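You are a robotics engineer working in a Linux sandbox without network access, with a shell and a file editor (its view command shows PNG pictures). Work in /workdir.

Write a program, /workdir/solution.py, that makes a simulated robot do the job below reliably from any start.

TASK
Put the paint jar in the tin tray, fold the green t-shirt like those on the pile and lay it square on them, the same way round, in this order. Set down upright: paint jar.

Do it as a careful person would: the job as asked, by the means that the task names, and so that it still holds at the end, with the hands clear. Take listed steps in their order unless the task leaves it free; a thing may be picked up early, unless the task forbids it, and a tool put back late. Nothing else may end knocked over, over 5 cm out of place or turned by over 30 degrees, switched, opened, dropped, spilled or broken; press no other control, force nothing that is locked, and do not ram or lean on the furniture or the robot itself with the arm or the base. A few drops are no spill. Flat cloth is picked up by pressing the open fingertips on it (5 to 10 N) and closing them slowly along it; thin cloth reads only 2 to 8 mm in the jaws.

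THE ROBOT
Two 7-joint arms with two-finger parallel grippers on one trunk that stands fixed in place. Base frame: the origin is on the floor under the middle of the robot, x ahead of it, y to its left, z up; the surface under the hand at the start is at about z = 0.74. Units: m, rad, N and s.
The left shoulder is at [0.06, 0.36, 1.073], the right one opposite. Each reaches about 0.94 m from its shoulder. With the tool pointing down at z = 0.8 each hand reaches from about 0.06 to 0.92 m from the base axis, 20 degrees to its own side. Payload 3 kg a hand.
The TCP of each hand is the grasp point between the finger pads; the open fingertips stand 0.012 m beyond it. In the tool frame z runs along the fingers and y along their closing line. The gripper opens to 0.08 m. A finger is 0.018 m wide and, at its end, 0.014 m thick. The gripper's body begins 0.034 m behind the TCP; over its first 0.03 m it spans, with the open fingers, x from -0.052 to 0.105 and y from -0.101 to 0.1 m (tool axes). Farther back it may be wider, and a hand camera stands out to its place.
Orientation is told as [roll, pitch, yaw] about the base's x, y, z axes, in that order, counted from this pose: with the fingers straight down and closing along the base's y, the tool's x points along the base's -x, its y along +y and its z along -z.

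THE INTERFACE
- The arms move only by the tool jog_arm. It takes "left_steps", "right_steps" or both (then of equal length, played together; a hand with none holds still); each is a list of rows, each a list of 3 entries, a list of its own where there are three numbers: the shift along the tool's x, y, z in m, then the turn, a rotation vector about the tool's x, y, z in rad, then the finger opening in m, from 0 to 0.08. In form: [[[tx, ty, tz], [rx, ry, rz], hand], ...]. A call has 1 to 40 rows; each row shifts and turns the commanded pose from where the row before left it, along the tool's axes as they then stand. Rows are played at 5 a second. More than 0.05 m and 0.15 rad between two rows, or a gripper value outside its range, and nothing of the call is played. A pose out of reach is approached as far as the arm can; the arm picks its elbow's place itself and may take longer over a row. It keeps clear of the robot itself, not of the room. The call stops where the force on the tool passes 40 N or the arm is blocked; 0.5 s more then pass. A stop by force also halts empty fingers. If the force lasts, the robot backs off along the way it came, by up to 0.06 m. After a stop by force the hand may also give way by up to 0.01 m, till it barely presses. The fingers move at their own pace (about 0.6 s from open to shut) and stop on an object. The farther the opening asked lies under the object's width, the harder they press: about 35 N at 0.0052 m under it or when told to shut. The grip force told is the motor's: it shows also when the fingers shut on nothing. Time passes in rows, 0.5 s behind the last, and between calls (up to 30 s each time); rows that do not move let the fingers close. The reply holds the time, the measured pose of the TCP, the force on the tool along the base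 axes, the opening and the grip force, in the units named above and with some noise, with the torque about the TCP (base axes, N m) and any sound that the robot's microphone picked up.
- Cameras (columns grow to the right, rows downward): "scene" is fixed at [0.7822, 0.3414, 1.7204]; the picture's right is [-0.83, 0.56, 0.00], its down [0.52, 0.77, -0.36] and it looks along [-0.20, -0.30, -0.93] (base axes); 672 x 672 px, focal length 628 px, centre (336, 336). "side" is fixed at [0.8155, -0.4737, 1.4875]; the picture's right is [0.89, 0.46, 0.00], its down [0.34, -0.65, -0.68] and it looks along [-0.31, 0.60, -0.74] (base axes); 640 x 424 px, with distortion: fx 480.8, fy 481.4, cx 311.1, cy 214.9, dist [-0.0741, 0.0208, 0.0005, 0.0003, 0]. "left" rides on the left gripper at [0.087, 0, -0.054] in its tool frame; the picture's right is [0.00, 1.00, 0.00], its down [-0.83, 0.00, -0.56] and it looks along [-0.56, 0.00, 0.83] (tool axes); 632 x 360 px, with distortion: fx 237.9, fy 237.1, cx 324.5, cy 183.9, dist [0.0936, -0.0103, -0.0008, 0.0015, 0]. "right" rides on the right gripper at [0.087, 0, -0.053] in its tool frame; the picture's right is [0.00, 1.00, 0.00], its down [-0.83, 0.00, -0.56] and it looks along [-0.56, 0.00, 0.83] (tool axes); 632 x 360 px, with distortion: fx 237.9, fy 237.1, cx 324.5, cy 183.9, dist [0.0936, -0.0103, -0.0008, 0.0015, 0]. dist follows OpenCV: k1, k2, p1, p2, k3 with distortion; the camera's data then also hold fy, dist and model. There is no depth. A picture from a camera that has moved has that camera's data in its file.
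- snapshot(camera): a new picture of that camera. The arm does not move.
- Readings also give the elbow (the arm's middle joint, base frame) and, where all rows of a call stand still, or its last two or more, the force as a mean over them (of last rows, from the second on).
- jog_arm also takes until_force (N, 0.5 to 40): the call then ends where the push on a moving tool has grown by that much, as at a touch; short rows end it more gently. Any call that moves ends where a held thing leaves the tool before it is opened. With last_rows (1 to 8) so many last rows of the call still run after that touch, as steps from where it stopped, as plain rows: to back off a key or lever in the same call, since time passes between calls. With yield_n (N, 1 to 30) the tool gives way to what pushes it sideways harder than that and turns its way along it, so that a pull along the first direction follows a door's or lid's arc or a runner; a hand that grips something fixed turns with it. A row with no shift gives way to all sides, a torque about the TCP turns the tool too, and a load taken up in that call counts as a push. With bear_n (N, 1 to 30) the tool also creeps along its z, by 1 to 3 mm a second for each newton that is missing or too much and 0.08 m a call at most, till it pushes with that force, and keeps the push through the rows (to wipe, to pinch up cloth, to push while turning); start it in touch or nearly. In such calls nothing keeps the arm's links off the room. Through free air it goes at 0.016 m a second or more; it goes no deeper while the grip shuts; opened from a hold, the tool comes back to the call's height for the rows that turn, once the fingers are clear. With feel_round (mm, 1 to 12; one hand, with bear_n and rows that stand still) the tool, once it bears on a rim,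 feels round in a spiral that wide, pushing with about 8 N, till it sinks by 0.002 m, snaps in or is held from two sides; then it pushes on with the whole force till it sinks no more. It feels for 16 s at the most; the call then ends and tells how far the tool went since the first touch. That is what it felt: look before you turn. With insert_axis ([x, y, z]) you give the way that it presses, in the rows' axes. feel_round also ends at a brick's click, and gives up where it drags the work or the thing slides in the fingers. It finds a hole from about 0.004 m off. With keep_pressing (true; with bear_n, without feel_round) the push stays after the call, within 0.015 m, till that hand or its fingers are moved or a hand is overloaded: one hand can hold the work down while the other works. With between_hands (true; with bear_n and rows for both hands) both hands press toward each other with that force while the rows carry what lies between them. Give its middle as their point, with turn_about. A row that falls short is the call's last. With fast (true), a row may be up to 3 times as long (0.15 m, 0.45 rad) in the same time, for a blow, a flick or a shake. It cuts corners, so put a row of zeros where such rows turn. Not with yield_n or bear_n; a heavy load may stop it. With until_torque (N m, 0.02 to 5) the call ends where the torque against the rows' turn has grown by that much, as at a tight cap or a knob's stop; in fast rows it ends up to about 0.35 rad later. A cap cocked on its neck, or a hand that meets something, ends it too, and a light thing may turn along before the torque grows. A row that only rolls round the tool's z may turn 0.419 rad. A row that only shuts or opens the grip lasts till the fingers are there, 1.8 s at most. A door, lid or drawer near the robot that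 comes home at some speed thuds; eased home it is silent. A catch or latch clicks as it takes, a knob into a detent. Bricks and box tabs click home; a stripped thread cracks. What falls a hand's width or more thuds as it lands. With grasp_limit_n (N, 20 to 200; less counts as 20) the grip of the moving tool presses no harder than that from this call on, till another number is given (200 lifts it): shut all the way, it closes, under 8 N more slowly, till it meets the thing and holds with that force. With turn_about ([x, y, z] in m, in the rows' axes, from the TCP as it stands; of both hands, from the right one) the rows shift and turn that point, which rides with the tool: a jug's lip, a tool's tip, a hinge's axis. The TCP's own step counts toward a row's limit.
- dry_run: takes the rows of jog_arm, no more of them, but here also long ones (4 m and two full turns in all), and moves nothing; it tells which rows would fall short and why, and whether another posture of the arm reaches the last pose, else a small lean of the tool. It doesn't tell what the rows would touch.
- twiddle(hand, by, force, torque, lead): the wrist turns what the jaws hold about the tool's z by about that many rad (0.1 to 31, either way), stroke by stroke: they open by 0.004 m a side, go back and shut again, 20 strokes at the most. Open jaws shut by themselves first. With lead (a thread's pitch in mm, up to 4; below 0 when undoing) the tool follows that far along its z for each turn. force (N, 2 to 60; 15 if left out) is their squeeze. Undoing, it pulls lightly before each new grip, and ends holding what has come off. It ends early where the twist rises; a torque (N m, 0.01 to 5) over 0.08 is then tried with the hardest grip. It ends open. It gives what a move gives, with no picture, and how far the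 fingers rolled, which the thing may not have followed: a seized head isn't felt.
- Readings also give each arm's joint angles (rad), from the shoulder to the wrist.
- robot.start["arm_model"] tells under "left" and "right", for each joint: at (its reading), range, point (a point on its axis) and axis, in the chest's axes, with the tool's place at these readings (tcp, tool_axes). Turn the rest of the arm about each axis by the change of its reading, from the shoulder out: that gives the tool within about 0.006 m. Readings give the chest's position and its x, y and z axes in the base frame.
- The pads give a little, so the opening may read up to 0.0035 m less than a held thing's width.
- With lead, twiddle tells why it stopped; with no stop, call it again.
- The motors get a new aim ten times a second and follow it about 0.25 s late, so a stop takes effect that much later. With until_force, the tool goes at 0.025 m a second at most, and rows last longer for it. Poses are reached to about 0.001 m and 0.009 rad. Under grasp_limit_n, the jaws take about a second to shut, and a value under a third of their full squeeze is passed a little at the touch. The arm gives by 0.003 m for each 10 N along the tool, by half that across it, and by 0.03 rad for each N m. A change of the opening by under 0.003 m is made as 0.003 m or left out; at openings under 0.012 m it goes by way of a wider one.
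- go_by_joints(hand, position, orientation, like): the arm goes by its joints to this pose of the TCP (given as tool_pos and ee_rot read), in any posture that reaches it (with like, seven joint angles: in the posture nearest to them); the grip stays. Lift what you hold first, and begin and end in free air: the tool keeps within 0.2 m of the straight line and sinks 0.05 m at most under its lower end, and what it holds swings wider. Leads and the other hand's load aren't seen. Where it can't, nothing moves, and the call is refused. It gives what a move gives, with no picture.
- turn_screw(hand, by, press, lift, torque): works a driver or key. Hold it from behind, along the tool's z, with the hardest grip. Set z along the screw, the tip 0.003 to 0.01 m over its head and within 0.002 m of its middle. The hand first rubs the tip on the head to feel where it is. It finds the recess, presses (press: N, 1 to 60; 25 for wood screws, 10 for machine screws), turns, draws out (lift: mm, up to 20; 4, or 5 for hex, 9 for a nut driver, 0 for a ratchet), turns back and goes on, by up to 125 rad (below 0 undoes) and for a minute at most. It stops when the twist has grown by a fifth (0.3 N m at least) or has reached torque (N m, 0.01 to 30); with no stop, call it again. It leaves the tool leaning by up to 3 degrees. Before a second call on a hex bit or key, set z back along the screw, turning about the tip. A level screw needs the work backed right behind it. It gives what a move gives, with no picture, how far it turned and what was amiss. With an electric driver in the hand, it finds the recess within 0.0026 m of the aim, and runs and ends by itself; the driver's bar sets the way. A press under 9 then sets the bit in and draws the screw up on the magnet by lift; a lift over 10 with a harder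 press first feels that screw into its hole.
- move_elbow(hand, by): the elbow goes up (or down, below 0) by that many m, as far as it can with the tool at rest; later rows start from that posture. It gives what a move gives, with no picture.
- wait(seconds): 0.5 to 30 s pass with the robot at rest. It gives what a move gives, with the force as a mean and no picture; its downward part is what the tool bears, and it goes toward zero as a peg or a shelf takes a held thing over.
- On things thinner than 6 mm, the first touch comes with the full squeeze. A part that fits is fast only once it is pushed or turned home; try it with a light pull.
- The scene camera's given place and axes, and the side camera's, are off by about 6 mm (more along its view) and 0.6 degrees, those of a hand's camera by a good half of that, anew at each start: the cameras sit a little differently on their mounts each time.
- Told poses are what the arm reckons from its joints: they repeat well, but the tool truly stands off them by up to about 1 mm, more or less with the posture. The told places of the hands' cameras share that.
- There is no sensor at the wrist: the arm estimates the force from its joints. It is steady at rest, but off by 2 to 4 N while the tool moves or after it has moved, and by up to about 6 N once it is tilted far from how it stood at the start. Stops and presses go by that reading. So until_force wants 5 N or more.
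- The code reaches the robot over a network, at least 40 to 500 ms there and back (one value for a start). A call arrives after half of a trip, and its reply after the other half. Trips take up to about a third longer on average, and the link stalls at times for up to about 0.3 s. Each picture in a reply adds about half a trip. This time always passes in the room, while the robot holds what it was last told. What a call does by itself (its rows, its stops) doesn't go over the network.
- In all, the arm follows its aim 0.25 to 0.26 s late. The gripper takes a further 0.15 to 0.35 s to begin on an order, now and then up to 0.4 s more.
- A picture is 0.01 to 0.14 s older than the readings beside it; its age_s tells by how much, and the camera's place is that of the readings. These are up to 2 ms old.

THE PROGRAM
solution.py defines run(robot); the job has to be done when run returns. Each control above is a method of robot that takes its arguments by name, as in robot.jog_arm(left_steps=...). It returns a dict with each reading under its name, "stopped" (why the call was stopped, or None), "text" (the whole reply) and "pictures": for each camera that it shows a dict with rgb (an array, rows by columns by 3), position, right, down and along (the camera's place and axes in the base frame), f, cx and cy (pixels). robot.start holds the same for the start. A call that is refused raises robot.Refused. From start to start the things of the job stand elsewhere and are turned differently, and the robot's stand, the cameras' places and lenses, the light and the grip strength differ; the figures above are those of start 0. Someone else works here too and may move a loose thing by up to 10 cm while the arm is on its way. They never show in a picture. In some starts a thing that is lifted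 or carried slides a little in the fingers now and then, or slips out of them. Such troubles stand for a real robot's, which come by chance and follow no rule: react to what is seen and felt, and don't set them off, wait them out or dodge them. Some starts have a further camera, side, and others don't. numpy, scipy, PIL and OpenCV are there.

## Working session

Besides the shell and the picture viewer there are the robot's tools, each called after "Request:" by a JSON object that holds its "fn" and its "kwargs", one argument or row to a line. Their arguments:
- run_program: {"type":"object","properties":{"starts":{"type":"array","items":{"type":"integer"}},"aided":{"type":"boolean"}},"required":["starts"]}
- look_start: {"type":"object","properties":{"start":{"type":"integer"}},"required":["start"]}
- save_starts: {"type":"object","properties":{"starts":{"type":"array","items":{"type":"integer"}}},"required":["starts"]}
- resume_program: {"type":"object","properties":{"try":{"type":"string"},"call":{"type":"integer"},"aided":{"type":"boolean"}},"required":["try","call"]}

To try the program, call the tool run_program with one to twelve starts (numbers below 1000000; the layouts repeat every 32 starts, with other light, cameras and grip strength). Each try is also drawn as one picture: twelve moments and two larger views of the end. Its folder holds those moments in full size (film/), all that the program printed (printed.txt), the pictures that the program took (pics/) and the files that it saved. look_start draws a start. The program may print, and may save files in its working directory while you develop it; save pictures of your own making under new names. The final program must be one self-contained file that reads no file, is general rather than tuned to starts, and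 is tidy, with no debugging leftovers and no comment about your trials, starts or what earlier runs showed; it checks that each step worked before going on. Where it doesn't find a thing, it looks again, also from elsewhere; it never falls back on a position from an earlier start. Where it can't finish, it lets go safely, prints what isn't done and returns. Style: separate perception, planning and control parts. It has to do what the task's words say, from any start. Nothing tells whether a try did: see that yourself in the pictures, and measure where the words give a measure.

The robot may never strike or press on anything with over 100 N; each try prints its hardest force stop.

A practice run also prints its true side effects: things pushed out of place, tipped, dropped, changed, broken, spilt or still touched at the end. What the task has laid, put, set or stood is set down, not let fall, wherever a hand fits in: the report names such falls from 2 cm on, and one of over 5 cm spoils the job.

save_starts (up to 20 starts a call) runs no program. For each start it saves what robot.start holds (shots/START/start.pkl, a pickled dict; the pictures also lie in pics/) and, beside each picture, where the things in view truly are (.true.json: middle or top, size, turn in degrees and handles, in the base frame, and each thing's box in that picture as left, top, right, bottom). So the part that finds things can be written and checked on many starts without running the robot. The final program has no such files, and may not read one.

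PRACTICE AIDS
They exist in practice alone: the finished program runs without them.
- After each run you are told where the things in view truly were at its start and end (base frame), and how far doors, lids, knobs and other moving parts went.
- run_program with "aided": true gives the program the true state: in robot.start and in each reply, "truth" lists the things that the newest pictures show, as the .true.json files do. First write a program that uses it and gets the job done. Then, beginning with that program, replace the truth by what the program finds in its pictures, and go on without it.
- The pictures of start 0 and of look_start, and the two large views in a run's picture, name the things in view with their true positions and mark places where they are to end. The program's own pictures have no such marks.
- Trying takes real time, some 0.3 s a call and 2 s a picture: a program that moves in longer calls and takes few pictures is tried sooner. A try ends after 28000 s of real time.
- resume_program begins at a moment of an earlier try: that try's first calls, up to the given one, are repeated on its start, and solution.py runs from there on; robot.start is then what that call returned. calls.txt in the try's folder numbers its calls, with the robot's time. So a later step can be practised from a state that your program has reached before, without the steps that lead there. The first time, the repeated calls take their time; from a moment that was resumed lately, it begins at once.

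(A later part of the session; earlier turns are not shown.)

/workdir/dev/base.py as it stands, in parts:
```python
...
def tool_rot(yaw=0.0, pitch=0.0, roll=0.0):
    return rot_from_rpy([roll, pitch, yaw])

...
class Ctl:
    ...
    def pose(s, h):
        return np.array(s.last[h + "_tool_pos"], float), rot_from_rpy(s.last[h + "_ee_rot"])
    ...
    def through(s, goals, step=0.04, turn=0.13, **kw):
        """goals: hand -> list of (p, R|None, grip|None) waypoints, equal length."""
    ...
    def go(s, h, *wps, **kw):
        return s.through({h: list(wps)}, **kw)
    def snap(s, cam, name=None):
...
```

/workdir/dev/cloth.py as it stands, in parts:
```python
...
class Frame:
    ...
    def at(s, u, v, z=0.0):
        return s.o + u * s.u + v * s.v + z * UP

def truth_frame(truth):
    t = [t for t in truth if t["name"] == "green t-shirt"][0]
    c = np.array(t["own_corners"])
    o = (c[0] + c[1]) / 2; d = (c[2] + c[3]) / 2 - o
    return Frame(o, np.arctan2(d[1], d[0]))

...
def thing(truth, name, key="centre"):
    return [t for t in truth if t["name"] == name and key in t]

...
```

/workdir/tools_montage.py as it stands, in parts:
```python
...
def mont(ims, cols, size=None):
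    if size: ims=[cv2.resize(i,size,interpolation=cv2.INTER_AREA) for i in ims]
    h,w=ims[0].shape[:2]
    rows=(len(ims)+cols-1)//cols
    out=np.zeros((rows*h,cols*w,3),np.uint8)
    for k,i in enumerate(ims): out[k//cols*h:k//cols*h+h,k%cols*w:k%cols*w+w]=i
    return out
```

```bash
cd /workdir && cat dev/laydata.py dev/ids.py | cut -c1-900; cat vh.py tools_montage.py; ls runs | sed 's/_start.*//' | sort | uniq -c; ls runs/025_start0 runs/026_start1; nproc; free -g; cat shots/0/pics/000_scene.true.json | head -c 3000
```

```text
PILES = {0: [0.506, 0.278, -0.035], 1: [0.538, 0.379, 0.017], 2: [0.522, 0.376, 0.14], 3: [0.518, 0.344, -0.157], 4: [0.498, 0.408, 0.0], 5: [0.568, 0.3, 0.192], 6: [0.528, 0.242, -0.157], 7: [0.51, 0.316, 0.122], 8: [0.523, 0.34, 0.314], 9: [0.484, 0.356, 0.192], 10: [0.481, 0.356, -0.297], 11: [0.567, 0.358, -0.157], 12: [0.572, 0.329, 0.017], 13: [0.427, 0.287, -0.105], 14: [0.483, 0.363, -0.052], 15: [0.511, 0.311, -0.017], 16: [0.472, 0.367, 0.035], 17: [0.418, 0.343, 0.227], 18: [0.539, 0.298, 0.0], 19: [0.486, 0.224, 0.105], 20: [0.516, 0.228, 0.157], 21: [0.512, 0.299, 0.157], 22: [0.418, 0.286, -0.087], 23: [0.506, 0.234, 0.14], 24: [0.524, 0.378, 0.175], 25: [0.431, 0.298, 0.07], 26: [0.482, 0.374, -0.157], 27: [0.576, 0.492, 0.157], 28: [0.43, 0.283, -0.209], 29: [0.568, 0.385, 0.209], 30: [0.529, 0.238, 0.227], 31: [0.419, 0.309, -0.052]}
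SHIRTS = {0: [0.456, -0.166, -0.006], 1: [0.399, -0.22, 0.165], 2: [0.412, -0.18, -0.012], 3: [0.415, -0.219, 0.114], 4: [0.384, -0.112, 0.098], 5: [0.487, -0.116, -0.103], 6: [0.412, -0.217, 0.21], 7: [0.462, -0.162, 0.025], 8: [0.404, -0.215, 0.185], 9: [0.329, -0.143, 0.133], 10: [0.373, -0.175, 0.267], 11: [0.47, -0.163, -0.058], 12: [0.41, -0.205, 0.052], 13: [0.263, -0.117, 0.042], 14: [0.323, -0.141, 0.025], 15: [0.416, -0.121, -0.133], 16: [0.409, -0.182, -0.016], 17: [0.28, -0.198, 0.12], 18: [0.414, -0.157, 0.019], 19: [0.416, -0.237, 0.361], 20: [0.373, -0.191, 0.035], 21: [0.377, -0.182, 0.062], 22: [0.322, -0.121, -0.167], 23: [0.444, -0.161, -0.003], 24: [0.438, -0.224, 0.334], 25: [0.279, -0.129, -0.039], 26: [0.391, -0.144, -0.105], 27: [0.438, -0.072, -0.006], 28: [0.297, -0.18, 0.014], 29: [0.436, -0.167, -0.009], 30: [0.368, -0.178, 0.077], 31: [0.321, -0.188, 0.123]}
EDGES = {0: 0.544, 1: 0.536, 2: 0.54, 3: 0.54, 4: 0.652, 5: 0.536, 6: 0.548, 7: 0.54, 8: 0.536, 9: 0.58, 10: 0.592, 11: 0.54, 12: 0.532, 13: 0.536, 14: 0.536, 15: 0.54, 16: 0.532, 17: 0.532, 18: 0.588, 19: 0.544, 20: 0.532, 21: 0.532, 22: 0.544, 23: 0.538, 24: 0.544, 25: 0.54, 26: 0.536, 27: 0.636, 28: 0.536, 29: 0.548, 30: 0.544, 31: 0.54}
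FRONTS = {0: 0.331, 1: 0.332, 2: 0.345, 3: 0.342, 4: 0.343, 5: 0.396, 6: 0.324, 7: 0.35, 8: 0.355, 9: 0.295, 10: 0.288, 11: 0.403, 12: 0.394, 13: 0.235, 14: 0.3, 15: 0.349, 16: 0.294, 17: 0.246, 18: 0.362, 19: 0.283, 20: 0.339, 21: 0.34, 22: 0.245, 23: 0.334, 24: 0.347, 25: 0.245, 26: 0.297, 27: 0.397, 28: 0.239, 29: 0.39, 30: 0.34, 31: 0.244}
RIGHTS = {0: -0.473, 1: -0.481, 2: -0.472, 3: -0.477, 4: -0.376, 5: -0.47, 6: -0.473, 7: -0.484, 8: -0.481, 9: -0.422, 10: -0.422, 11: -0.478, 12: -0.474, 13: -0.48, 14: -0.468, 15: -0.472, 16: -0.477, 17: -0.478, 18: -0.423, 19: -0.466, 20: -0.484, 21: -0.476, 22: -0.481, 23: -0.481, 24: -0.474, 25: -0.473, 26: -0.473, 27: -0.374, 28: -0.463, 29: -0.473, 30: -0.478, 31: -0.475}

IDS = {3: [0.8822, 0.1288, 1.7033, 0.6329, 0.2813, 1.0465], 181: [0.6938, 0.0109, 1.7416, 0.4582, 0.267, 1.0206], 245: [0.7286, 0.113, 1.7401, 0.577, 0.3016, 1.0774], 23: [0.9027, 0.1491, 1.7425, 0.5676, 0.2758, 0.9829], 277: [0.6734, 0.3822, 1.712, 0.5725, 0.2914, 1.0574], 8: [0.7888, 0.1936, 1.7125, 0.4617, 0.245, 0.9825], 5: [0.8288, 0.3556, 1.7023, 0.4751, 0.2967, 1.0335], 17: [0.5758, 0.2095, 1.7319, 0.5232, 0.3394, 1.0256], 26: [0.7059, 0.294, 1.7287, 0.5644, 0.2519, 1.0716], 137: [0.6446, 0.177, 1.7654, 0.5468, 0.3756, 1.003], 27: [0.8569, -0.0088, 1.7049, 0.5955, 0.3302, 1.0121], 213: [0.4862, 0.1347, 1.7434, 0.5427, 0.2648, 0.9965], 21: [0.5969, 0.4073, 1.6834, 0.4646, 0.2674, 1.0537], 9: [0.5867, 0.3141, 1.7541, 0.5067, 0.3066, 0.973], 2: [0.4854, 0.3743, 1.6992, 0.4454, 0.2542, 1.0011], 11: [0.9416, 0.2796, 2.0409, 0.5757, 0.3708, 1.0002], 25: [0.723, -0.0798, 1.71, 0.556, 0.3
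def start_id(robot):
    k = np.array(list(robot.start["pictures"]["scene"]["position"]) + list(robot.start["left_tool_pos"]))
    return min(IDS, key=lambda n: np.abs(k - IDS[n]).sum())
import sys, cv2, pickle, numpy as np, glob
sys.path.insert(0,'dev')
from base import project
# vh.py run names [starts] : one column a start, one row a picture name; six columns a block
names=sys.argv[2].split(','); dirs=sorted(glob.glob('runs/%s_*'%(sys.argv[1] if sys.argv[1]!='last' else sorted(glob.glob('runs/*'))[-1][5:8])),key=lambda d:int(d.split('start')[-1]))
if len(sys.argv)>3: dirs=[d for d in dirs if d.split('start')[-1] in sys.argv[3].split(',')]
N=250; cols=[]
for d in dirs:
  col=[]
  for name in names:
    try:
        p,_=pickle.load(open(f'{d}/{name}.pkl','rb')); fr=pickle.load(open(d+'/frame.pkl','rb'))
    except Exception as e: col.append(np.zeros((N,N,3),np.uint8)); continue
    pile=name.startswith('pile')
    if name[0]=='s' and name[1].isdigit():
        o,yaw=fr[2:4]; q=np.array([o[0],o[1],0.79]); r=0.17
        if name=='s3': q=q+[0.0,0.07,0.12]; r=0.2
        if name=='s1': o,yaw=fr[:2]; q=np.array([o[0]+0.33*np.cos(yaw),o[1]+0.33*np.sin(yaw)+0.03,0.79]); r=0.17
        c=project(p,q); s=N/2/(r*p['f']/((q-p['position'])@p['along']))
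        im=cv2.warpAffine(p['rgb'][...,::-1],np.array([[s,0,N/2-s*c[0]],[0,s,N/2-s*c[1]]]),(N,N),flags=cv2.INTER_CUBIC)
    else:
        uc,r,z=(0,0.16,0.802) if pile else (0.22,0.26,0.748) if name.startswith('strip') else (0.32,0.16,0.752)
        U,V=np.meshgrid(np.linspace(uc+r,uc-r,N),np.linspace(r,-r,N),indexing='ij')
        o,yaw=fr[2:4] if pile else fr[:2]
        P=np.stack([o[0]+U*np.cos(yaw)-V*np.sin(yaw),o[1]+U*np.sin(yaw)+V*np.cos(yaw),0*U+z],-1)
        uv=np.nan_to_num(project(p,P),nan=-9).astype(np.float32)
        im=np.ascontiguousarray(cv2.remap(p['rgb'],uv[...,0],uv[...,1],cv2.INTER_CUBIC)[...,::-1])
    im=np.clip(im*(130/max(30,np.median(im[...,1])))**0.8,0,255).astype(np.uint8)
    if pile:
        for v in (-0.095,0.095): im[::6,int((r-v)/(2*r)*N)]=(0,0,255)
        for u in (-0.1145,0.1145): im[int((r-u)/(2*r)*N),::6]=(0,0,255)
    cv2.putText(im,d.split('start')[-1]+' '+name,(3,15),0,0.45,(0,255,255),1); col.append(im)
  cols.append(np.vstack(col))
k=6 if len(cols)>6 else len(cols)
while len(cols)%k: cols.append(0*cols[0])
cv2.imwrite('tmp/a.png',np.vstack([np.hstack(cols[i:i+k]) for i in range(0,len(cols),k)]))
import pickle, sys, numpy as np, cv2
def mont(ims, cols, size=None):
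    if size: ims=[cv2.resize(i,size,interpolation=cv2.INTER_AREA) for i in ims]
    h,w=ims[0].shape[:2]
    rows=(len(ims)+cols-1)//cols
    out=np.zeros((rows*h,cols*w,3),np.uint8)
    for k,i in enumerate(ims): out[k//cols*h:k//cols*h+h,k%cols*w:k%cols*w+w]=i
    return out
      1 003
      1 004
      2 005
      6 006
      8 007
     12 008
      8 009
      3 010
      8 011
      1 012
      1 013
     12 015
     12 016
     12 017
      1 018
     12 019
     12 020
     12 021
     12 022
      2 023
      2 024
     12 025
     12 026
      1 027
      1 028
runs/025_start0:
calls.txt
film
film.png
frame.pkl
packet.pkl
packet.png
pics
pile.pkl
pile.png
pile2.pkl
pile2.png
printed.txt
s5.pkl
s5.png
solution.py
strip.pkl
strip.png
strip0.pkl
strip0.png

runs/026_start1:
calls.txt
film
film.png
frame.pkl
packet.pkl
packet.png
peel.pkl
peel.png
peel_frame.pkl
pics
pile.pkl
pile.png
pile2.pkl
pile2.png
printed.txt
s5.pkl
s5.png
solution.py
strip.pkl
strip.png
2
               total        used        free      shared  buff/cache   available
Mem:               3           0           3           0           0           3
Swap:              0           0           0
{"time_s": 0.0, "things": [{"name": "paint jar", "centre": [0.762, 0.219, 0.764], "size": [0.044, 0.044, 0.048], "yaw": -107.0, "tilt": 0, "foot_top_z": [0.74, 0.788], "box": [294, 484, 325, 518]}, {"name": "tin tray", "top": [0.775, 0.363, 0.744], "size": [0.108, 0.108], "yaw": -75.0}, {"name": "green t-shirt", "centre": [0.687, -0.167, 0.742], "corners": [[0.801, -0.42, 0.743], [0.803, 0.085, 0.743], [0.456, 0.001, 0.742], [0.455, -0.332, 0.742]], "top_z": 0.748, "own_corners": [[0.455, -0.332, 0.742], [0.456, 0.001, 0.742], [0.803, 0.085, 0.743], [0.801, -0.42, 0.743]], "lies_open": 1.0, "neck": [0.89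, -0.168, 0.742], "box": [99, 159, 393, 445]}, {"name": "folded green t-shirt", "centre": [0.506, 0.278, 0.771], "size": [0.189, 0.229, 0.021], "yaw": -92.0, "tilt": 0, "foot_top_z": [0.761, 0.782], "box": [390, 362, 499, 522]}, {"name": "folded green t-shirt", "centre": [0.504, 0.267, 0.75], "size": [0.189, 0.229, 0.021], "yaw": -94.0, "tilt": 0, "foot_top_z": [0.738, 0.762], "box": [391, 395, 446, 513]}, {"name": "tin tray", "centre": [0.775, 0.363, 0.75], "size": [0.12, 0.12, 0.02], "yaw": -75.0, "tilt": 0, "foot_top_z": [0.74, 0.76], "box": [300, 536, 413, 658]}]}
```

View /workdir/start0/pics/000_scene.png

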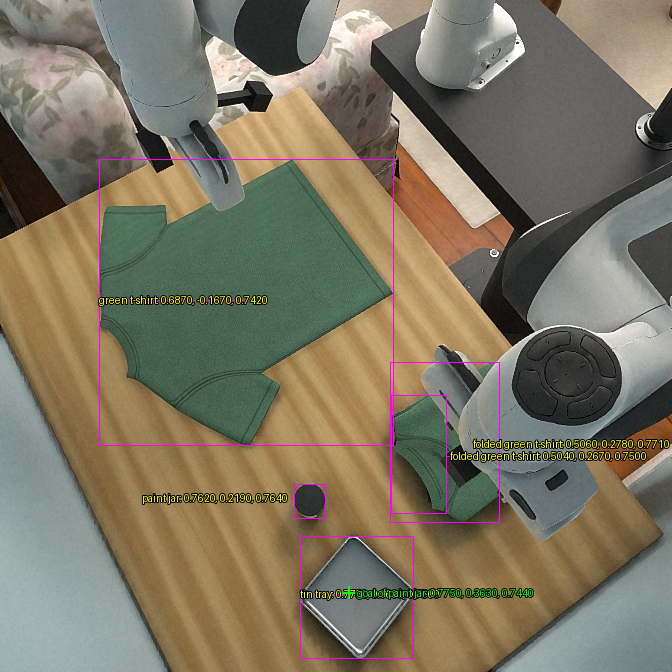

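```bash
cd /workdir && python3 -c "
import cv2,pickle,numpy as np
from tools_montage import mont
ims=[pickle.load(open(f,'rb'))[0]['rgb'][::-1,::-1,::-1] for f in ['runs/025_start0/strip0.pkl','runs/025_start0/pile2.pkl','runs/026_start1/peel.pkl','runs/026_start1/packet.pkl']]
ims+= [pickle.load(open('shots/%d/start.pkl'%n,'rb'))['pictures']['left']['rgb'][::-1,::-1,::-1] for n in (0,6)]
cv2.imwrite('tmp/a.png',mont(ims,2))
p=pickle.load(open('runs/025_start0/pile2.pkl','rb'))[0]; print({k:v for k,v in p.items() if k!='rgb'})
s=pickle.load(open('shots/0/start.pkl','rb')); print(s.keys())
"; cat runs/025_start0/printed.txt; cat runs/025_start0/calls.txt | cut -c1-150 | tail -30
```

```text
{'position': array([0.4039, 0.2825, 1.1296]), 'right': array([ 0.0363,  0.9993, -0.0051]), 'down': array([ 0.9682, -0.0339,  0.2479]), 'along': array([ 0.2476, -0.0138, -0.9688]), 'f': 237.9, 'cx': 324.5, 'cy': 183.9, 'fy': 237.1, 'dist': array([ 0.0936, -0.0103, -0.0008,  0.0015,  0.    ]), 'model': 'radial', 'age_s': 0.023}
dict_keys(['stopped', 'text', 'clock', 'left_tool_pos', 'left_ee_rot', 'left_wrist_force', 'left_moment', 'left_width', 'left_finger_force', 'left_joint angles', 'left_elbow', 'right_tool_pos', 'right_ee_rot', 'right_wrist_force', 'right_moment', 'right_width', 'right_finger_force', 'right_joint angles', 'right_elbow', 'chest position', 'chest axes', 'pictures', 'arm_model'])
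drawn 0.060 room 0.112 went 0.059 0.0 0.0
SHORT right 34.6 [ 0.002 -0.001  0.005] [ 0.4  0.9 -0.1  1.5 -0.1  0.8  0.4]
{} pitch 0.00 strip 0.177 0.188 packet w 0.183 0.185 len 0.220 ['0.0042 0.0040', '0.0040 0.0039'] (0.155, [0.0036, 0.0036])
('a1 0.00 right top 0.67/0.35 end 0.22/0.35 st 0.631', array([0.37, 0.27]), [[0.0079, 0.0066]])
[0.8186, 0.8193]
28 49.8 s snapshot
29 54.2 s jog_arm
30 55.8 s jog_arm
31 57.1 s jog_arm
32 59.7 s jog_arm
33 62.6 s jog_arm
34 65.7 s jog_arm
35 70.3 s jog_arm
36 72.0 s jog_arm
37 72.0 s snapshot
38 76.0 s jog_arm
39 77.9 s jog_arm
40 79.9 s jog_arm
41 86.1 s jog_arm
42 89.9 s jog_arm
43 89.9 s snapshot
44 94.1 s jog_arm
45 96.8 s jog_arm
46 98.5 s jog_arm
47 98.6 s snapshot
48 100.6 s jog_arm
49 102.3 s jog_arm
50 103.7 s jog_arm
51 105.4 s jog_arm
52 106.8 s jog_arm
53 108.5 s jog_arm
54 109.9 s jog_arm
55 110.8 s jog_arm
56 112.6 s jog_arm
57 112.6 s snapshot
```

View /workdir/tmp/a.png

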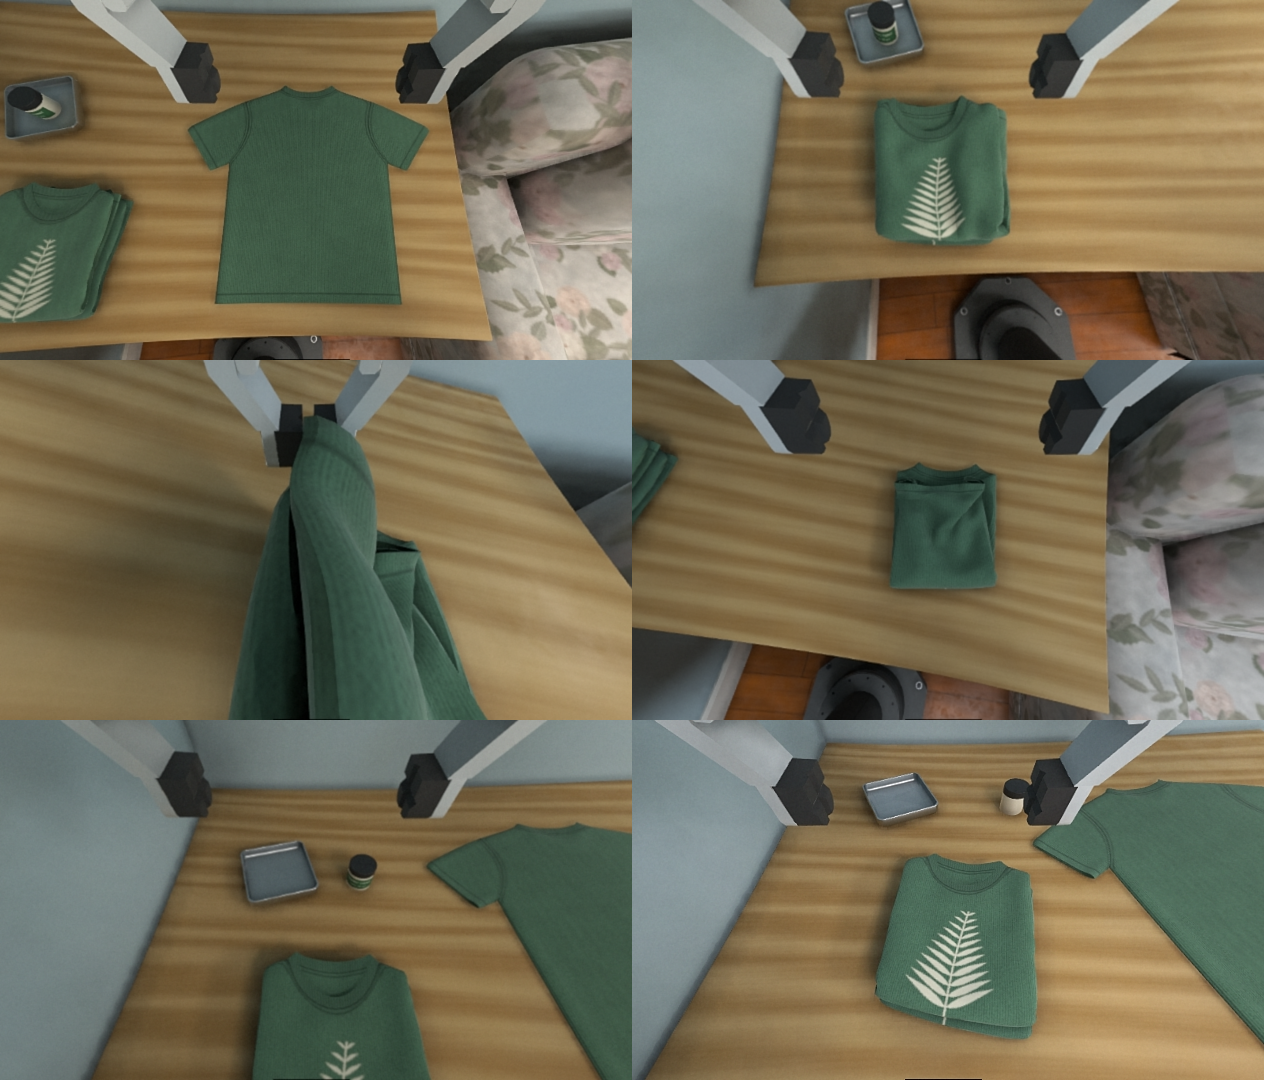

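```bash
cd /workdir && cat > dev/e24.py <<'EOF'

def run(robot):
    c = Ctl(robot); truth = robot.start["truth"]
    F = truth_frame(truth)
    t = max(thing(truth, "folded green t-shirt"), key=lambda t: t["centre"][2])
    P = Frame(t["centre"], np.radians(t["yaw"] + 90))
    j = np.array(thing(truth, "paint jar")[0]["centre"])
    t = np.array(thing(truth, "tin tray", "top")[0]["top"])
    c.through({"left": [([0.52, 0.28, 1.14], tool_rot(0, 0.12), 0.08)], "right": [([0.58, -0.17, 1.16], tool_rot(0, 0.3), 0.08)]})
    c.snap("left", "surveyL"); c.snap("right", "surveyR")
    c.go("left", (P.at(-0.04, 0, 1.05), tool_rot(P.yaw, 0.35)))
    c.snap("left", "pile")
    R = tool_rot(0)
    c.go("left", ([t[0] - 0.05, t[1] - 0.02, 0.93], tool_rot(0, 0.1), 0.08)); c.snap("left", "tray")
    for k, (z, back) in enumerate(((0.9, 0.04), (0.84, 0.0), (0.84, 0.0))):
        c.go("left", ([j[0] - back, j[1], z], R, 0.08), step=0.045); c.snap("left", "jar%d" % k)
        j2 = np.array((thing(c.truth, "paint jar") or [dict(centre=j)])[0]["centre"]); moved = np.linalg.norm(j2 - j); j = j2
        if moved > 0.004: print("moved", k, moved)
        if not back and moved < 0.004: break
    c.go("left", ([j[0], j[1], 0.772],), ([j[0], j[1], 0.772], R, 0.0), step=0.045)
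    w0 = c.last["left_width"]
    c.go("left", ([j[0], j[1], 0.815],), ([t[0], t[1], 0.815],), step=0.03); c.snap("left", "held")
    w1 = c.last["left_width"]
    c.go("left", ([t[0], t[1], 0.783],))
    c.go("left", ([t[0], t[1], 0.765],), step=0.004, until_force=6)
    print("w", w0, w1, "z", c.pose("left")[0][2].round(4), c.last["left_wrist_force"])
    c.go("left", (None, R, 0.07))
    c.go("left", ([t[0], t[1], 0.85],), ([t[0] - 0.05, t[1] - 0.02, 0.93], tool_rot(0, 0.1), 0.08)); c.snap("left", "placed")
EOF
cat dev/base.py dev/cloth.py dev/e24.py > solution.py
```

```text
(no output)
```

Request:
{"fn": "run_program", "kwargs": {
  "starts": [0,1,2,3,4,5,6,7,8,9,10,11],
  "aided": true
}}

```text
start 0: the program ran to its end; ended at 18 s after 19 calls; force stops 0; side effects: none; picture: runs/029_start0/film.png
truly, at the start (base frame, m): paint jar middle [0.762, 0.219, 0.764], turned -107.0 degrees; tin tray top [0.775, 0.363, 0.744], turned -75.0 degrees; green t-shirt middle [0.687, -0.167, 0.742], its own corners (two of the hem, then the upper outer ends) [[0.455, -0.332, 0.742], [0.456, 0.001, 0.742], [0.803, 0.085, 0.743], [0.801, -0.42, 0.743]], the middle of its top edge [0.89, -0.168, 0.742], 100% lying open; folded green t-shirt middle [0.506, 0.278, 0.771], turned -92.0 degrees; folded green t-shirt middle [0.504, 0.267, 0.75], turned -94.0 degrees; tin tray middle [0.775, 0.363, 0.75], turned -75.0 degrees
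truly, at the end (base frame, m): paint jar middle [0.775, 0.363, 0.768], turned -108.0 degrees; tin tray top [0.775, 0.363, 0.744], turned -75.0 degrees; green t-shirt middle [0.687, -0.167, 0.742], its own corners (two of the hem, then the upper outer ends) [[0.455, -0.332, 0.742], [0.456, 0.001, 0.742], [0.803, 0.085, 0.743], [0.801, -0.42, 0.743]], the middle of its top edge [0.89, -0.168, 0.742], 100% lying open; tin tray middle [0.775, 0.363, 0.75], turned -75.0 degrees; folded green t-shirt middle [0.506, 0.278, 0.771], turned -92.0 degrees; folded green t-shirt middle [0.504, 0.267, 0.75], turned -94.0 degrees
STOP 15.3 stopped in row 4 (left hand): the force on the tool changed by as much as was asked; the c [[0.7756, 0.3635, 0.7763]]
w 0.0434 0.0434 z 0.7763 [-0.4, -0.2, 1.1]

start 1: the program ran to its end; ended at 21 s after 19 calls; force stops 0; side effects: none; picture: runs/029_start1/film.png
truly, at the start (base frame, m): paint jar middle [0.612, 0.181, 0.764], turned -23.0 degrees; tin tray top [0.837, 0.258, 0.744], turned -104.0 degrees; green t-shirt middle [0.628, -0.182, 0.742], its own corners (two of the hem, then the upper outer ends) [[0.427, -0.384, 0.742], [0.372, -0.056, 0.742], [0.7, 0.086, 0.743], [0.783, -0.412, 0.743]], the middle of its top edge [0.828, -0.149, 0.742], 100% lying open; folded green t-shirt middle [0.538, 0.379, 0.771], turned -89.0 degrees; folded green t-shirt middle [0.537, 0.37, 0.75], turned -92.0 degrees; tin tray middle [0.837, 0.258, 0.75], turned -104.0 degrees
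truly, at the end (base frame, m): paint jar middle [0.837, 0.259, 0.768], turned -23.0 degrees; tin tray top [0.837, 0.258, 0.744], turned -104.0 degrees; green t-shirt middle [0.628, -0.182, 0.742], its own corners (two of the hem, then the upper outer ends) [[0.427, -0.384, 0.742], [0.372, -0.056, 0.742], [0.7, 0.086, 0.743], [0.783, -0.412, 0.743]], the middle of its top edge [0.828, -0.149, 0.742], 100% lying open; tin tray middle [0.837, 0.258, 0.75], turned -104.0 degrees; folded green t-shirt middle [0.538, 0.379, 0.771], turned -89.0 degrees; folded green t-shirt middle [0.537, 0.37, 0.75], turned -92.0 degrees
STOP 17.4 stopped in row 4 (left hand): the force on the tool changed by as much as was asked; the c [[0.8374, 0.2582, 0.7761]]
w 0.0432 0.0432 z 0.7761 [-1.4, 2.5, -1.8]

start 2: the program ran to its end; ended at 23 s after 19 calls; force stops 0; side effects: none; picture: runs/029_start2/film.png
truly, at the start (base frame, m): paint jar middle [0.718, 0.163, 0.764], turned 61.0 degrees; tin tray top [0.758, 0.363, 0.744], turned -104.0 degrees; green t-shirt middle [0.644, -0.183, 0.742], its own corners (two of the hem, then the upper outer ends) [[0.411, -0.347, 0.742], [0.414, -0.014, 0.742], [0.762, 0.068, 0.743], [0.756, -0.437, 0.743]], the middle of its top edge [0.847, -0.185, 0.742], 100% lying open; folded green t-shirt middle [0.522, 0.376, 0.771], turned -82.0 degrees; folded green t-shirt middle [0.524, 0.373, 0.75], turned -84.0 degrees; tin tray middle [0.758, 0.363, 0.75], turned -104.0 degrees
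truly, at the end (base frame, m): paint jar middle [0.759, 0.364, 0.768], turned 61.0 degrees; tin tray top [0.758, 0.363, 0.744], turned -104.0 degrees; green t-shirt middle [0.644, -0.183, 0.742], its own corners (two of the hem, then the upper outer ends) [[0.411, -0.347, 0.742], [0.414, -0.014, 0.742], [0.762, 0.068, 0.743], [0.756, -0.437, 0.743]], the middle of its top edge [0.847, -0.185, 0.742], 100% lying open; tin tray middle [0.758, 0.363, 0.75], turned -104.0 degrees; folded green t-shirt middle [0.522, 0.376, 0.771], turned -82.0 degrees; folded green t-shirt middle [0.524, 0.373, 0.75], turned -84.0 degrees
STOP 18.5 stopped in row 4 (left hand): the force on the tool changed by as much as was asked; the c [[0.7582, 0.3636, 0.7768]]
w 0.0429 0.0429 z 0.7768 [0.4, -1.3, 1.5]

start 3: the program ran to its end; ended at 24 s after 21 calls; force stops 0; side effects: none; picture: runs/029_start3/film.png
truly, at the start (base frame, m): paint jar middle [0.785, 0.201, 0.764], turned 78.0 degrees; tin tray top [0.752, 0.381, 0.744], turned -112.0 degrees; green t-shirt middle [0.645, -0.192, 0.742], its own corners (two of the hem, then the upper outer ends) [[0.434, -0.384, 0.742], [0.396, -0.054, 0.742], [0.73, 0.071, 0.743], [0.788, -0.43, 0.743]], the middle of its top edge [0.846, -0.169, 0.742], 100% lying open; folded green t-shirt middle [0.518, 0.344, 0.771], turned -99.0 degrees; folded green t-shirt middle [0.514, 0.331, 0.75], turned -102.0 degrees; tin tray middle [0.752, 0.381, 0.75], turned -112.0 degrees
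truly, at the end (base frame, m): paint jar middle [0.752, 0.381, 0.768], turned 77.0 degrees; tin tray top [0.752, 0.381, 0.744], turned -112.0 degrees; green t-shirt middle [0.645, -0.192, 0.742], its own corners (two of the hem, then the upper outer ends) [[0.434, -0.384, 0.742], [0.396, -0.054, 0.742], [0.73, 0.071, 0.743], [0.788, -0.43, 0.743]], the middle of its top edge [0.846, -0.169, 0.742], 100% lying open; tin tray middle [0.752, 0.381, 0.75], turned -112.0 degrees; folded green t-shirt middle [0.518, 0.344, 0.771], turned -99.0 degrees; folded green t-shirt middle [0.514, 0.331, 0.75], turned -102.0 degrees
moved 1 0.054708317466359666
STOP 20.4 stopped in row 3 (left hand): the force on the tool changed by as much as was asked; the c [[0.7522, 0.3812, 0.7775]]
w 0.0435 0.0435 z 0.7775 [-0.6, -0.7, -0.1]

start 4: the program ran to its end; ended at 18 s after 19 calls; force stops 0; side effects: none; picture: runs/029_start4/film.png
truly, at the start (base frame, m): paint jar middle [0.697, 0.277, 0.764], turned -109.0 degrees; tin tray top [0.767, 0.484, 0.744], turned -104.0 degrees; green t-shirt middle [0.614, -0.089, 0.742], its own corners (two of the hem, then the upper outer ends) [[0.4, -0.278, 0.742], [0.367, 0.054, 0.742], [0.704, 0.173, 0.743], [0.753, -0.329, 0.743]], the middle of its top edge [0.816, -0.07, 0.742], 100% lying open; folded green t-shirt middle [0.498, 0.408, 0.771], turned -90.0 degrees; folded green t-shirt middle [0.496, 0.399, 0.75], turned -93.0 degrees
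truly, at the end (base frame, m): paint jar middle [0.767, 0.484, 0.768], turned -109.0 degrees; tin tray top [0.767, 0.484, 0.744], turned -104.0 degrees; green t-shirt middle [0.614, -0.089, 0.742], its own corners (two of the hem, then the upper outer ends) [[0.4, -0.278, 0.742], [0.367, 0.054, 0.742], [0.704, 0.173, 0.743], [0.753, -0.329, 0.743]], the middle of its top edge [0.816, -0.07, 0.742], 100% lying open; tin tray middle [0.767, 0.484, 0.75], turned -104.0 degrees; folded green t-shirt middle [0.498, 0.408, 0.771], turned -90.0 degrees; folded green t-shirt middle [0.496, 0.399, 0.75], turned -93.0 degrees
STOP 15.2 stopped in row 4 (left hand): the force on the tool changed by as much as was asked; the c [[0.7673, 0.4843, 0.7757]]
w 0.0437 0.0437 z 0.7757 [-0.4, 0.9, -0.1]

start 5: the program ran to its end; ended at 18 s after 19 calls; force stops 0; side effects: none; picture: runs/029_start5/film.png
truly, at the start (base frame, m): paint jar middle [0.752, 0.16, 0.764], turned 116.0 degrees; tin tray top [0.812, 0.373, 0.744], turned -120.0 degrees; green t-shirt middle [0.717, -0.141, 0.742], its own corners (two of the hem, then the upper outer ends) [[0.47, -0.282, 0.742], [0.504, 0.049, 0.742], [0.857, 0.099, 0.743], [0.805, -0.403, 0.743]], the middle of its top edge [0.919, -0.161, 0.742], 100% lying open; folded green t-shirt middle [0.568, 0.3, 0.771], turned -79.0 degrees; folded green t-shirt middle [0.57, 0.298, 0.75], turned -81.0 degrees
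truly, at the end (base frame, m): paint jar middle [0.811, 0.374, 0.768], turned 116.0 degrees; tin tray top [0.812, 0.373, 0.744], turned -120.0 degrees; green t-shirt middle [0.717, -0.141, 0.742], its own corners (two of the hem, then the upper outer ends) [[0.47, -0.282, 0.742], [0.504, 0.049, 0.742], [0.857, 0.099, 0.743], [0.805, -0.403, 0.743]], the middle of its top edge [0.919, -0.161, 0.742], 100% lying open; tin tray middle [0.812, 0.373, 0.75], turned -120.0 degrees; folded green t-shirt middle [0.568, 0.3, 0.771], turned -79.0 degrees; folded green t-shirt middle [0.57, 0.298, 0.75], turned -81.0 degrees
STOP 15.0 stopped in row 3 (left hand): the force on the tool changed by as much as was asked; the c [[0.8117, 0.3734, 0.7768]]
w 0.0432 0.0432 z 0.7768 [-0.5, 0.1, 2.5]

start 6: the program ran to its end; ended at 21 s after 19 calls; force stops 0; side effects: none; picture: runs/029_start6/film.png
truly, at the start (base frame, m): paint jar middle [0.791, 0.128, 0.764], turned 72.0 degrees; tin tray top [0.811, 0.346, 0.744], turned -66.0 degrees; green t-shirt middle [0.639, -0.169, 0.742], its own corners (two of the hem, then the upper outer ends) [[0.447, -0.38, 0.742], [0.378, -0.054, 0.742], [0.699, 0.102, 0.743], [0.803, -0.392, 0.743]], the middle of its top edge [0.837, -0.127, 0.742], 100% lying open; folded green t-shirt middle [0.528, 0.242, 0.771], turned -99.0 degrees; folded green t-shirt middle [0.524, 0.229, 0.75], turned -102.0 degrees; tin tray middle [0.811, 0.346, 0.75], turned -66.0 degrees
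truly, at the end (base frame, m): paint jar middle [0.811, 0.345, 0.768], turned 72.0 degrees; tin tray top [0.811, 0.346, 0.744], turned -66.0 degrees; green t-shirt middle [0.639, -0.169, 0.742], its own corners (two of the hem, then the upper outer ends) [[0.447, -0.38, 0.742], [0.378, -0.054, 0.742], [0.699, 0.102, 0.743], [0.803, -0.392, 0.743]], the middle of its top edge [0.837, -0.127, 0.742], 100% lying open; tin tray middle [0.811, 0.346, 0.75], turned -66.0 degrees; folded green t-shirt middle [0.528, 0.242, 0.771], turned -99.0 degrees; folded green t-shirt middle [0.524, 0.229, 0.75], turned -102.0 degrees
STOP 17.2 stopped in row 4 (left hand): the force on the tool changed by as much as was asked; the c [[0.811, 0.3463, 0.7767]]
w 0.0435 0.0435 z 0.7767 [0.7, -0.5, 2.2]

start 7: the program ran to its end; ended at 26 s after 19 calls; force stops 0; side effects: none; picture: runs/029_start7/film.png
truly, at the start (base frame, m): paint jar middle [0.613, 0.112, 0.764], turned 14.0 degrees; tin tray top [0.773, 0.364, 0.744], turned -80.0 degrees; green t-shirt middle [0.693, -0.156, 0.742], its own corners (two of the hem, then the upper outer ends) [[0.466, -0.328, 0.742], [0.458, 0.005, 0.742], [0.802, 0.099, 0.743], [0.814, -0.405, 0.743]], the middle of its top edge [0.896, -0.151, 0.742], 100% lying open; folded green t-shirt middle [0.51, 0.316, 0.771], turned -83.0 degrees; folded green t-shirt middle [0.512, 0.312, 0.75], turned -86.0 degrees; tin tray middle [0.773, 0.364, 0.75], turned -80.0 degrees
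truly, at the end (base frame, m): paint jar middle [0.772, 0.364, 0.768], turned 14.0 degrees; tin tray top [0.773, 0.364, 0.744], turned -80.0 degrees; green t-shirt middle [0.693, -0.156, 0.742], its own corners (two of the hem, then the upper outer ends) [[0.466, -0.328, 0.742], [0.458, 0.005, 0.742], [0.802, 0.099, 0.743], [0.814, -0.405, 0.743]], the middle of its top edge [0.896, -0.151, 0.742], 100% lying open; tin tray middle [0.773, 0.364, 0.75], turned -80.0 degrees; folded green t-shirt middle [0.51, 0.316, 0.771], turned -83.0 degrees; folded green t-shirt middle [0.512, 0.312, 0.75], turned -86.0 degrees
STOP 21.8 stopped in row 4 (left hand): the force on the tool changed by as much as was asked; the c [[0.773, 0.3637, 0.776]]
w 0.0437 0.0437 z 0.776 [0.5, 0.1, 0.8]

start 8: the program ran to its end; ended at 23 s after 19 calls; force stops 0; side effects: none; picture: runs/029_start8/film.png
truly, at the start (base frame, m): paint jar middle [0.715, 0.158, 0.764], turned -130.0 degrees; tin tray top [0.783, 0.349, 0.744], turned -92.0 degrees; green t-shirt middle [0.632, -0.173, 0.742], its own corners (two of the hem, then the upper outer ends) [[0.435, -0.379, 0.742], [0.374, -0.052, 0.742], [0.698, 0.096, 0.743], [0.791, -0.4, 0.743]], the middle of its top edge [0.831, -0.136, 0.742], 100% lying open; folded green t-shirt middle [0.523, 0.34, 0.771], turned -72.0 degrees; folded green t-shirt middle [0.525, 0.335, 0.75], turned -75.0 degrees; tin tray middle [0.783, 0.349, 0.75], turned -92.0 degrees
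truly, at the end (base frame, m): paint jar middle [0.783, 0.349, 0.768], turned -131.0 degrees; tin tray top [0.783, 0.349, 0.744], turned -92.0 degrees; green t-shirt middle [0.632, -0.173, 0.742], its own corners (two of the hem, then the upper outer ends) [[0.435, -0.379, 0.742], [0.374, -0.052, 0.742], [0.698, 0.096, 0.743], [0.791, -0.4, 0.743]], the middle of its top edge [0.831, -0.136, 0.742], 100% lying open; tin tray middle [0.783, 0.349, 0.75], turned -92.0 degrees; folded green t-shirt middle [0.523, 0.34, 0.771], turned -72.0 degrees; folded green t-shirt middle [0.525, 0.335, 0.75], turned -75.0 degrees
STOP 18.9 stopped in row 4 (left hand): the force on the tool changed by as much as was asked; the c [[0.783, 0.3492, 0.7754]]
w 0.0436 0.0436 z 0.7754 [-1.5, -0.6, 1.2]

start 9: the program ran to its end; ended at 26 s after 19 calls; force stops 0; side effects: none; picture: runs/029_start9/film.png
truly, at the start (base frame, m): paint jar middle [0.743, 0.203, 0.764], turned -86.0 degrees; tin tray top [0.742, 0.406, 0.744], turned -95.0 degrees; green t-shirt middle [0.558, -0.112, 0.742], its own corners (two of the hem, then the upper outer ends) [[0.351, -0.308, 0.742], [0.307, 0.022, 0.742], [0.639, 0.153, 0.743], [0.705, -0.347, 0.743]], the middle of its top edge [0.759, -0.085, 0.742], 100% lying open; folded green t-shirt middle [0.484, 0.356, 0.771], turned -79.0 degrees; folded green t-shirt middle [0.486, 0.354, 0.75], turned -82.0 degrees; tin tray middle [0.742, 0.406, 0.75], turned -95.0 degrees
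truly, at the end (base frame, m): paint jar middle [0.742, 0.406, 0.768], turned -86.0 degrees; tin tray top [0.742, 0.406, 0.744], turned -95.0 degrees; green t-shirt middle [0.558, -0.112, 0.742], its own corners (two of the hem, then the upper outer ends) [[0.351, -0.308, 0.742], [0.307, 0.022, 0.742], [0.639, 0.153, 0.743], [0.705, -0.347, 0.743]], the middle of its top edge [0.759, -0.085, 0.742], 100% lying open; tin tray middle [0.742, 0.406, 0.75], turned -95.0 degrees; folded green t-shirt middle [0.484, 0.356, 0.771], turned -79.0 degrees; folded green t-shirt middle [0.486, 0.354, 0.75], turned -82.0 degrees
STOP 22.2 stopped in row 4 (left hand): the force on the tool changed by as much as was asked; the c [[0.7418, 0.4062, 0.7754]]
w 0.0433 0.0433 z 0.7754 [0.0, 1.1, 2.5]

start 10: the program ran to its end; ended at 19 s after 19 calls; force stops 0; side effects: none; picture: runs/029_start10/film.png
truly, at the start (base frame, m): paint jar middle [0.675, 0.203, 0.764], turned -158.0 degrees; tin tray top [0.774, 0.399, 0.744], turned -118.0 degrees; green t-shirt middle [0.597, -0.113, 0.742], its own corners (two of the hem, then the upper outer ends) [[0.418, -0.335, 0.742], [0.329, -0.014, 0.742], [0.641, 0.16, 0.743], [0.775, -0.326, 0.743]], the middle of its top edge [0.792, -0.06, 0.742], 100% lying open; folded green t-shirt middle [0.481, 0.356, 0.771], turned -107.0 degrees; folded green t-shirt middle [0.477, 0.349, 0.75], turned -110.0 degrees; tin tray middle [0.774, 0.399, 0.75], turned -118.0 degrees
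truly, at the end (base frame, m): paint jar middle [0.773, 0.401, 0.768], turned -157.0 degrees; tin tray top [0.774, 0.399, 0.744], turned -118.0 degrees; green t-shirt middle [0.597, -0.113, 0.742], its own corners (two of the hem, then the upper outer ends) [[0.418, -0.335, 0.742], [0.329, -0.014, 0.742], [0.641, 0.16, 0.743], [0.775, -0.326, 0.743]], the middle of its top edge [0.792, -0.06, 0.742], 100% lying open; tin tray middle [0.774, 0.399, 0.75], turned -118.0 degrees; folded green t-shirt middle [0.481, 0.356, 0.771], turned -107.0 degrees; folded green t-shirt middle [0.477, 0.349, 0.75], turned -110.0 degrees
STOP 16.0 stopped in row 4 (left hand): the force on the tool changed by as much as was asked; the c [[0.7745, 0.3995, 0.7767]]
w 0.0433 0.0433 z 0.7767 [-0.8, 1.6, 2.0]

start 11: the program ran to its end; ended at 19 s after 19 calls; force stops 0; side effects: none; picture: runs/029_start11/film.png
truly, at the start (base frame, m): paint jar middle [0.64, 0.182, 0.764], turned 101.0 degrees; tin tray top [0.83, 0.35, 0.744], turned -85.0 degrees; green t-shirt middle [0.701, -0.177, 0.742], its own corners (two of the hem, then the upper outer ends) [[0.46, -0.329, 0.742], [0.48, 0.003, 0.742], [0.83, 0.069, 0.743], [0.801, -0.435, 0.743]], the middle of its top edge [0.904, -0.188, 0.742], 100% lying open; folded green t-shirt middle [0.567, 0.358, 0.771], turned -99.0 degrees; folded green t-shirt middle [0.564, 0.345, 0.75], turned -102.0 degrees; tin tray middle [0.83, 0.35, 0.75], turned -85.0 degrees
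truly, at the end (base frame, m): paint jar middle [0.83, 0.353, 0.768], turned 101.0 degrees; tin tray top [0.83, 0.35, 0.744], turned -85.0 degrees; green t-shirt middle [0.701, -0.177, 0.742], its own corners (two of the hem, then the upper outer ends) [[0.46, -0.329, 0.742], [0.48, 0.003, 0.742], [0.83, 0.069, 0.743], [0.801, -0.435, 0.743]], the middle of its top edge [0.904, -0.188, 0.742], 100% lying open; tin tray middle [0.83, 0.35, 0.75], turned -85.0 degrees; folded green t-shirt middle [0.567, 0.358, 0.771], turned -99.0 degrees; folded green t-shirt middle [0.564, 0.345, 0.75], turned -102.0 degrees
STOP 16.3 stopped in row 4 (left hand): the force on the tool changed by as much as was asked; the c [[0.83, 0.3506, 0.7763]]
w 0.0434 0.0434 z 0.7763 [1.1, -2.1, 1.3]
```

```bash
cd /workdir && python3 -c "
import cv2,pickle,numpy as np
from tools_montage import mont
ims=[pickle.load(open('runs/029_start%d/%s.pkl'%(n,f),'rb'))[0]['rgb'][::-1,::-1,::-1] for n in (4,7,11) for f in ('surveyL','surveyR','pile')]
ims+=[pickle.load(open('runs/029_start%d/%s.pkl'%(n,f),'rb'))[0]['rgb'][::-1,::-1,::-1] for n,f in ((4,'tray'),(4,'jar0'),(4,'jar1'),(4,'held'),(4,'placed'),(11,'held'))]
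cv2.imwrite('tmp/a.png',mont(ims,3,(474,270)))
"
```

```text
(no output)
```

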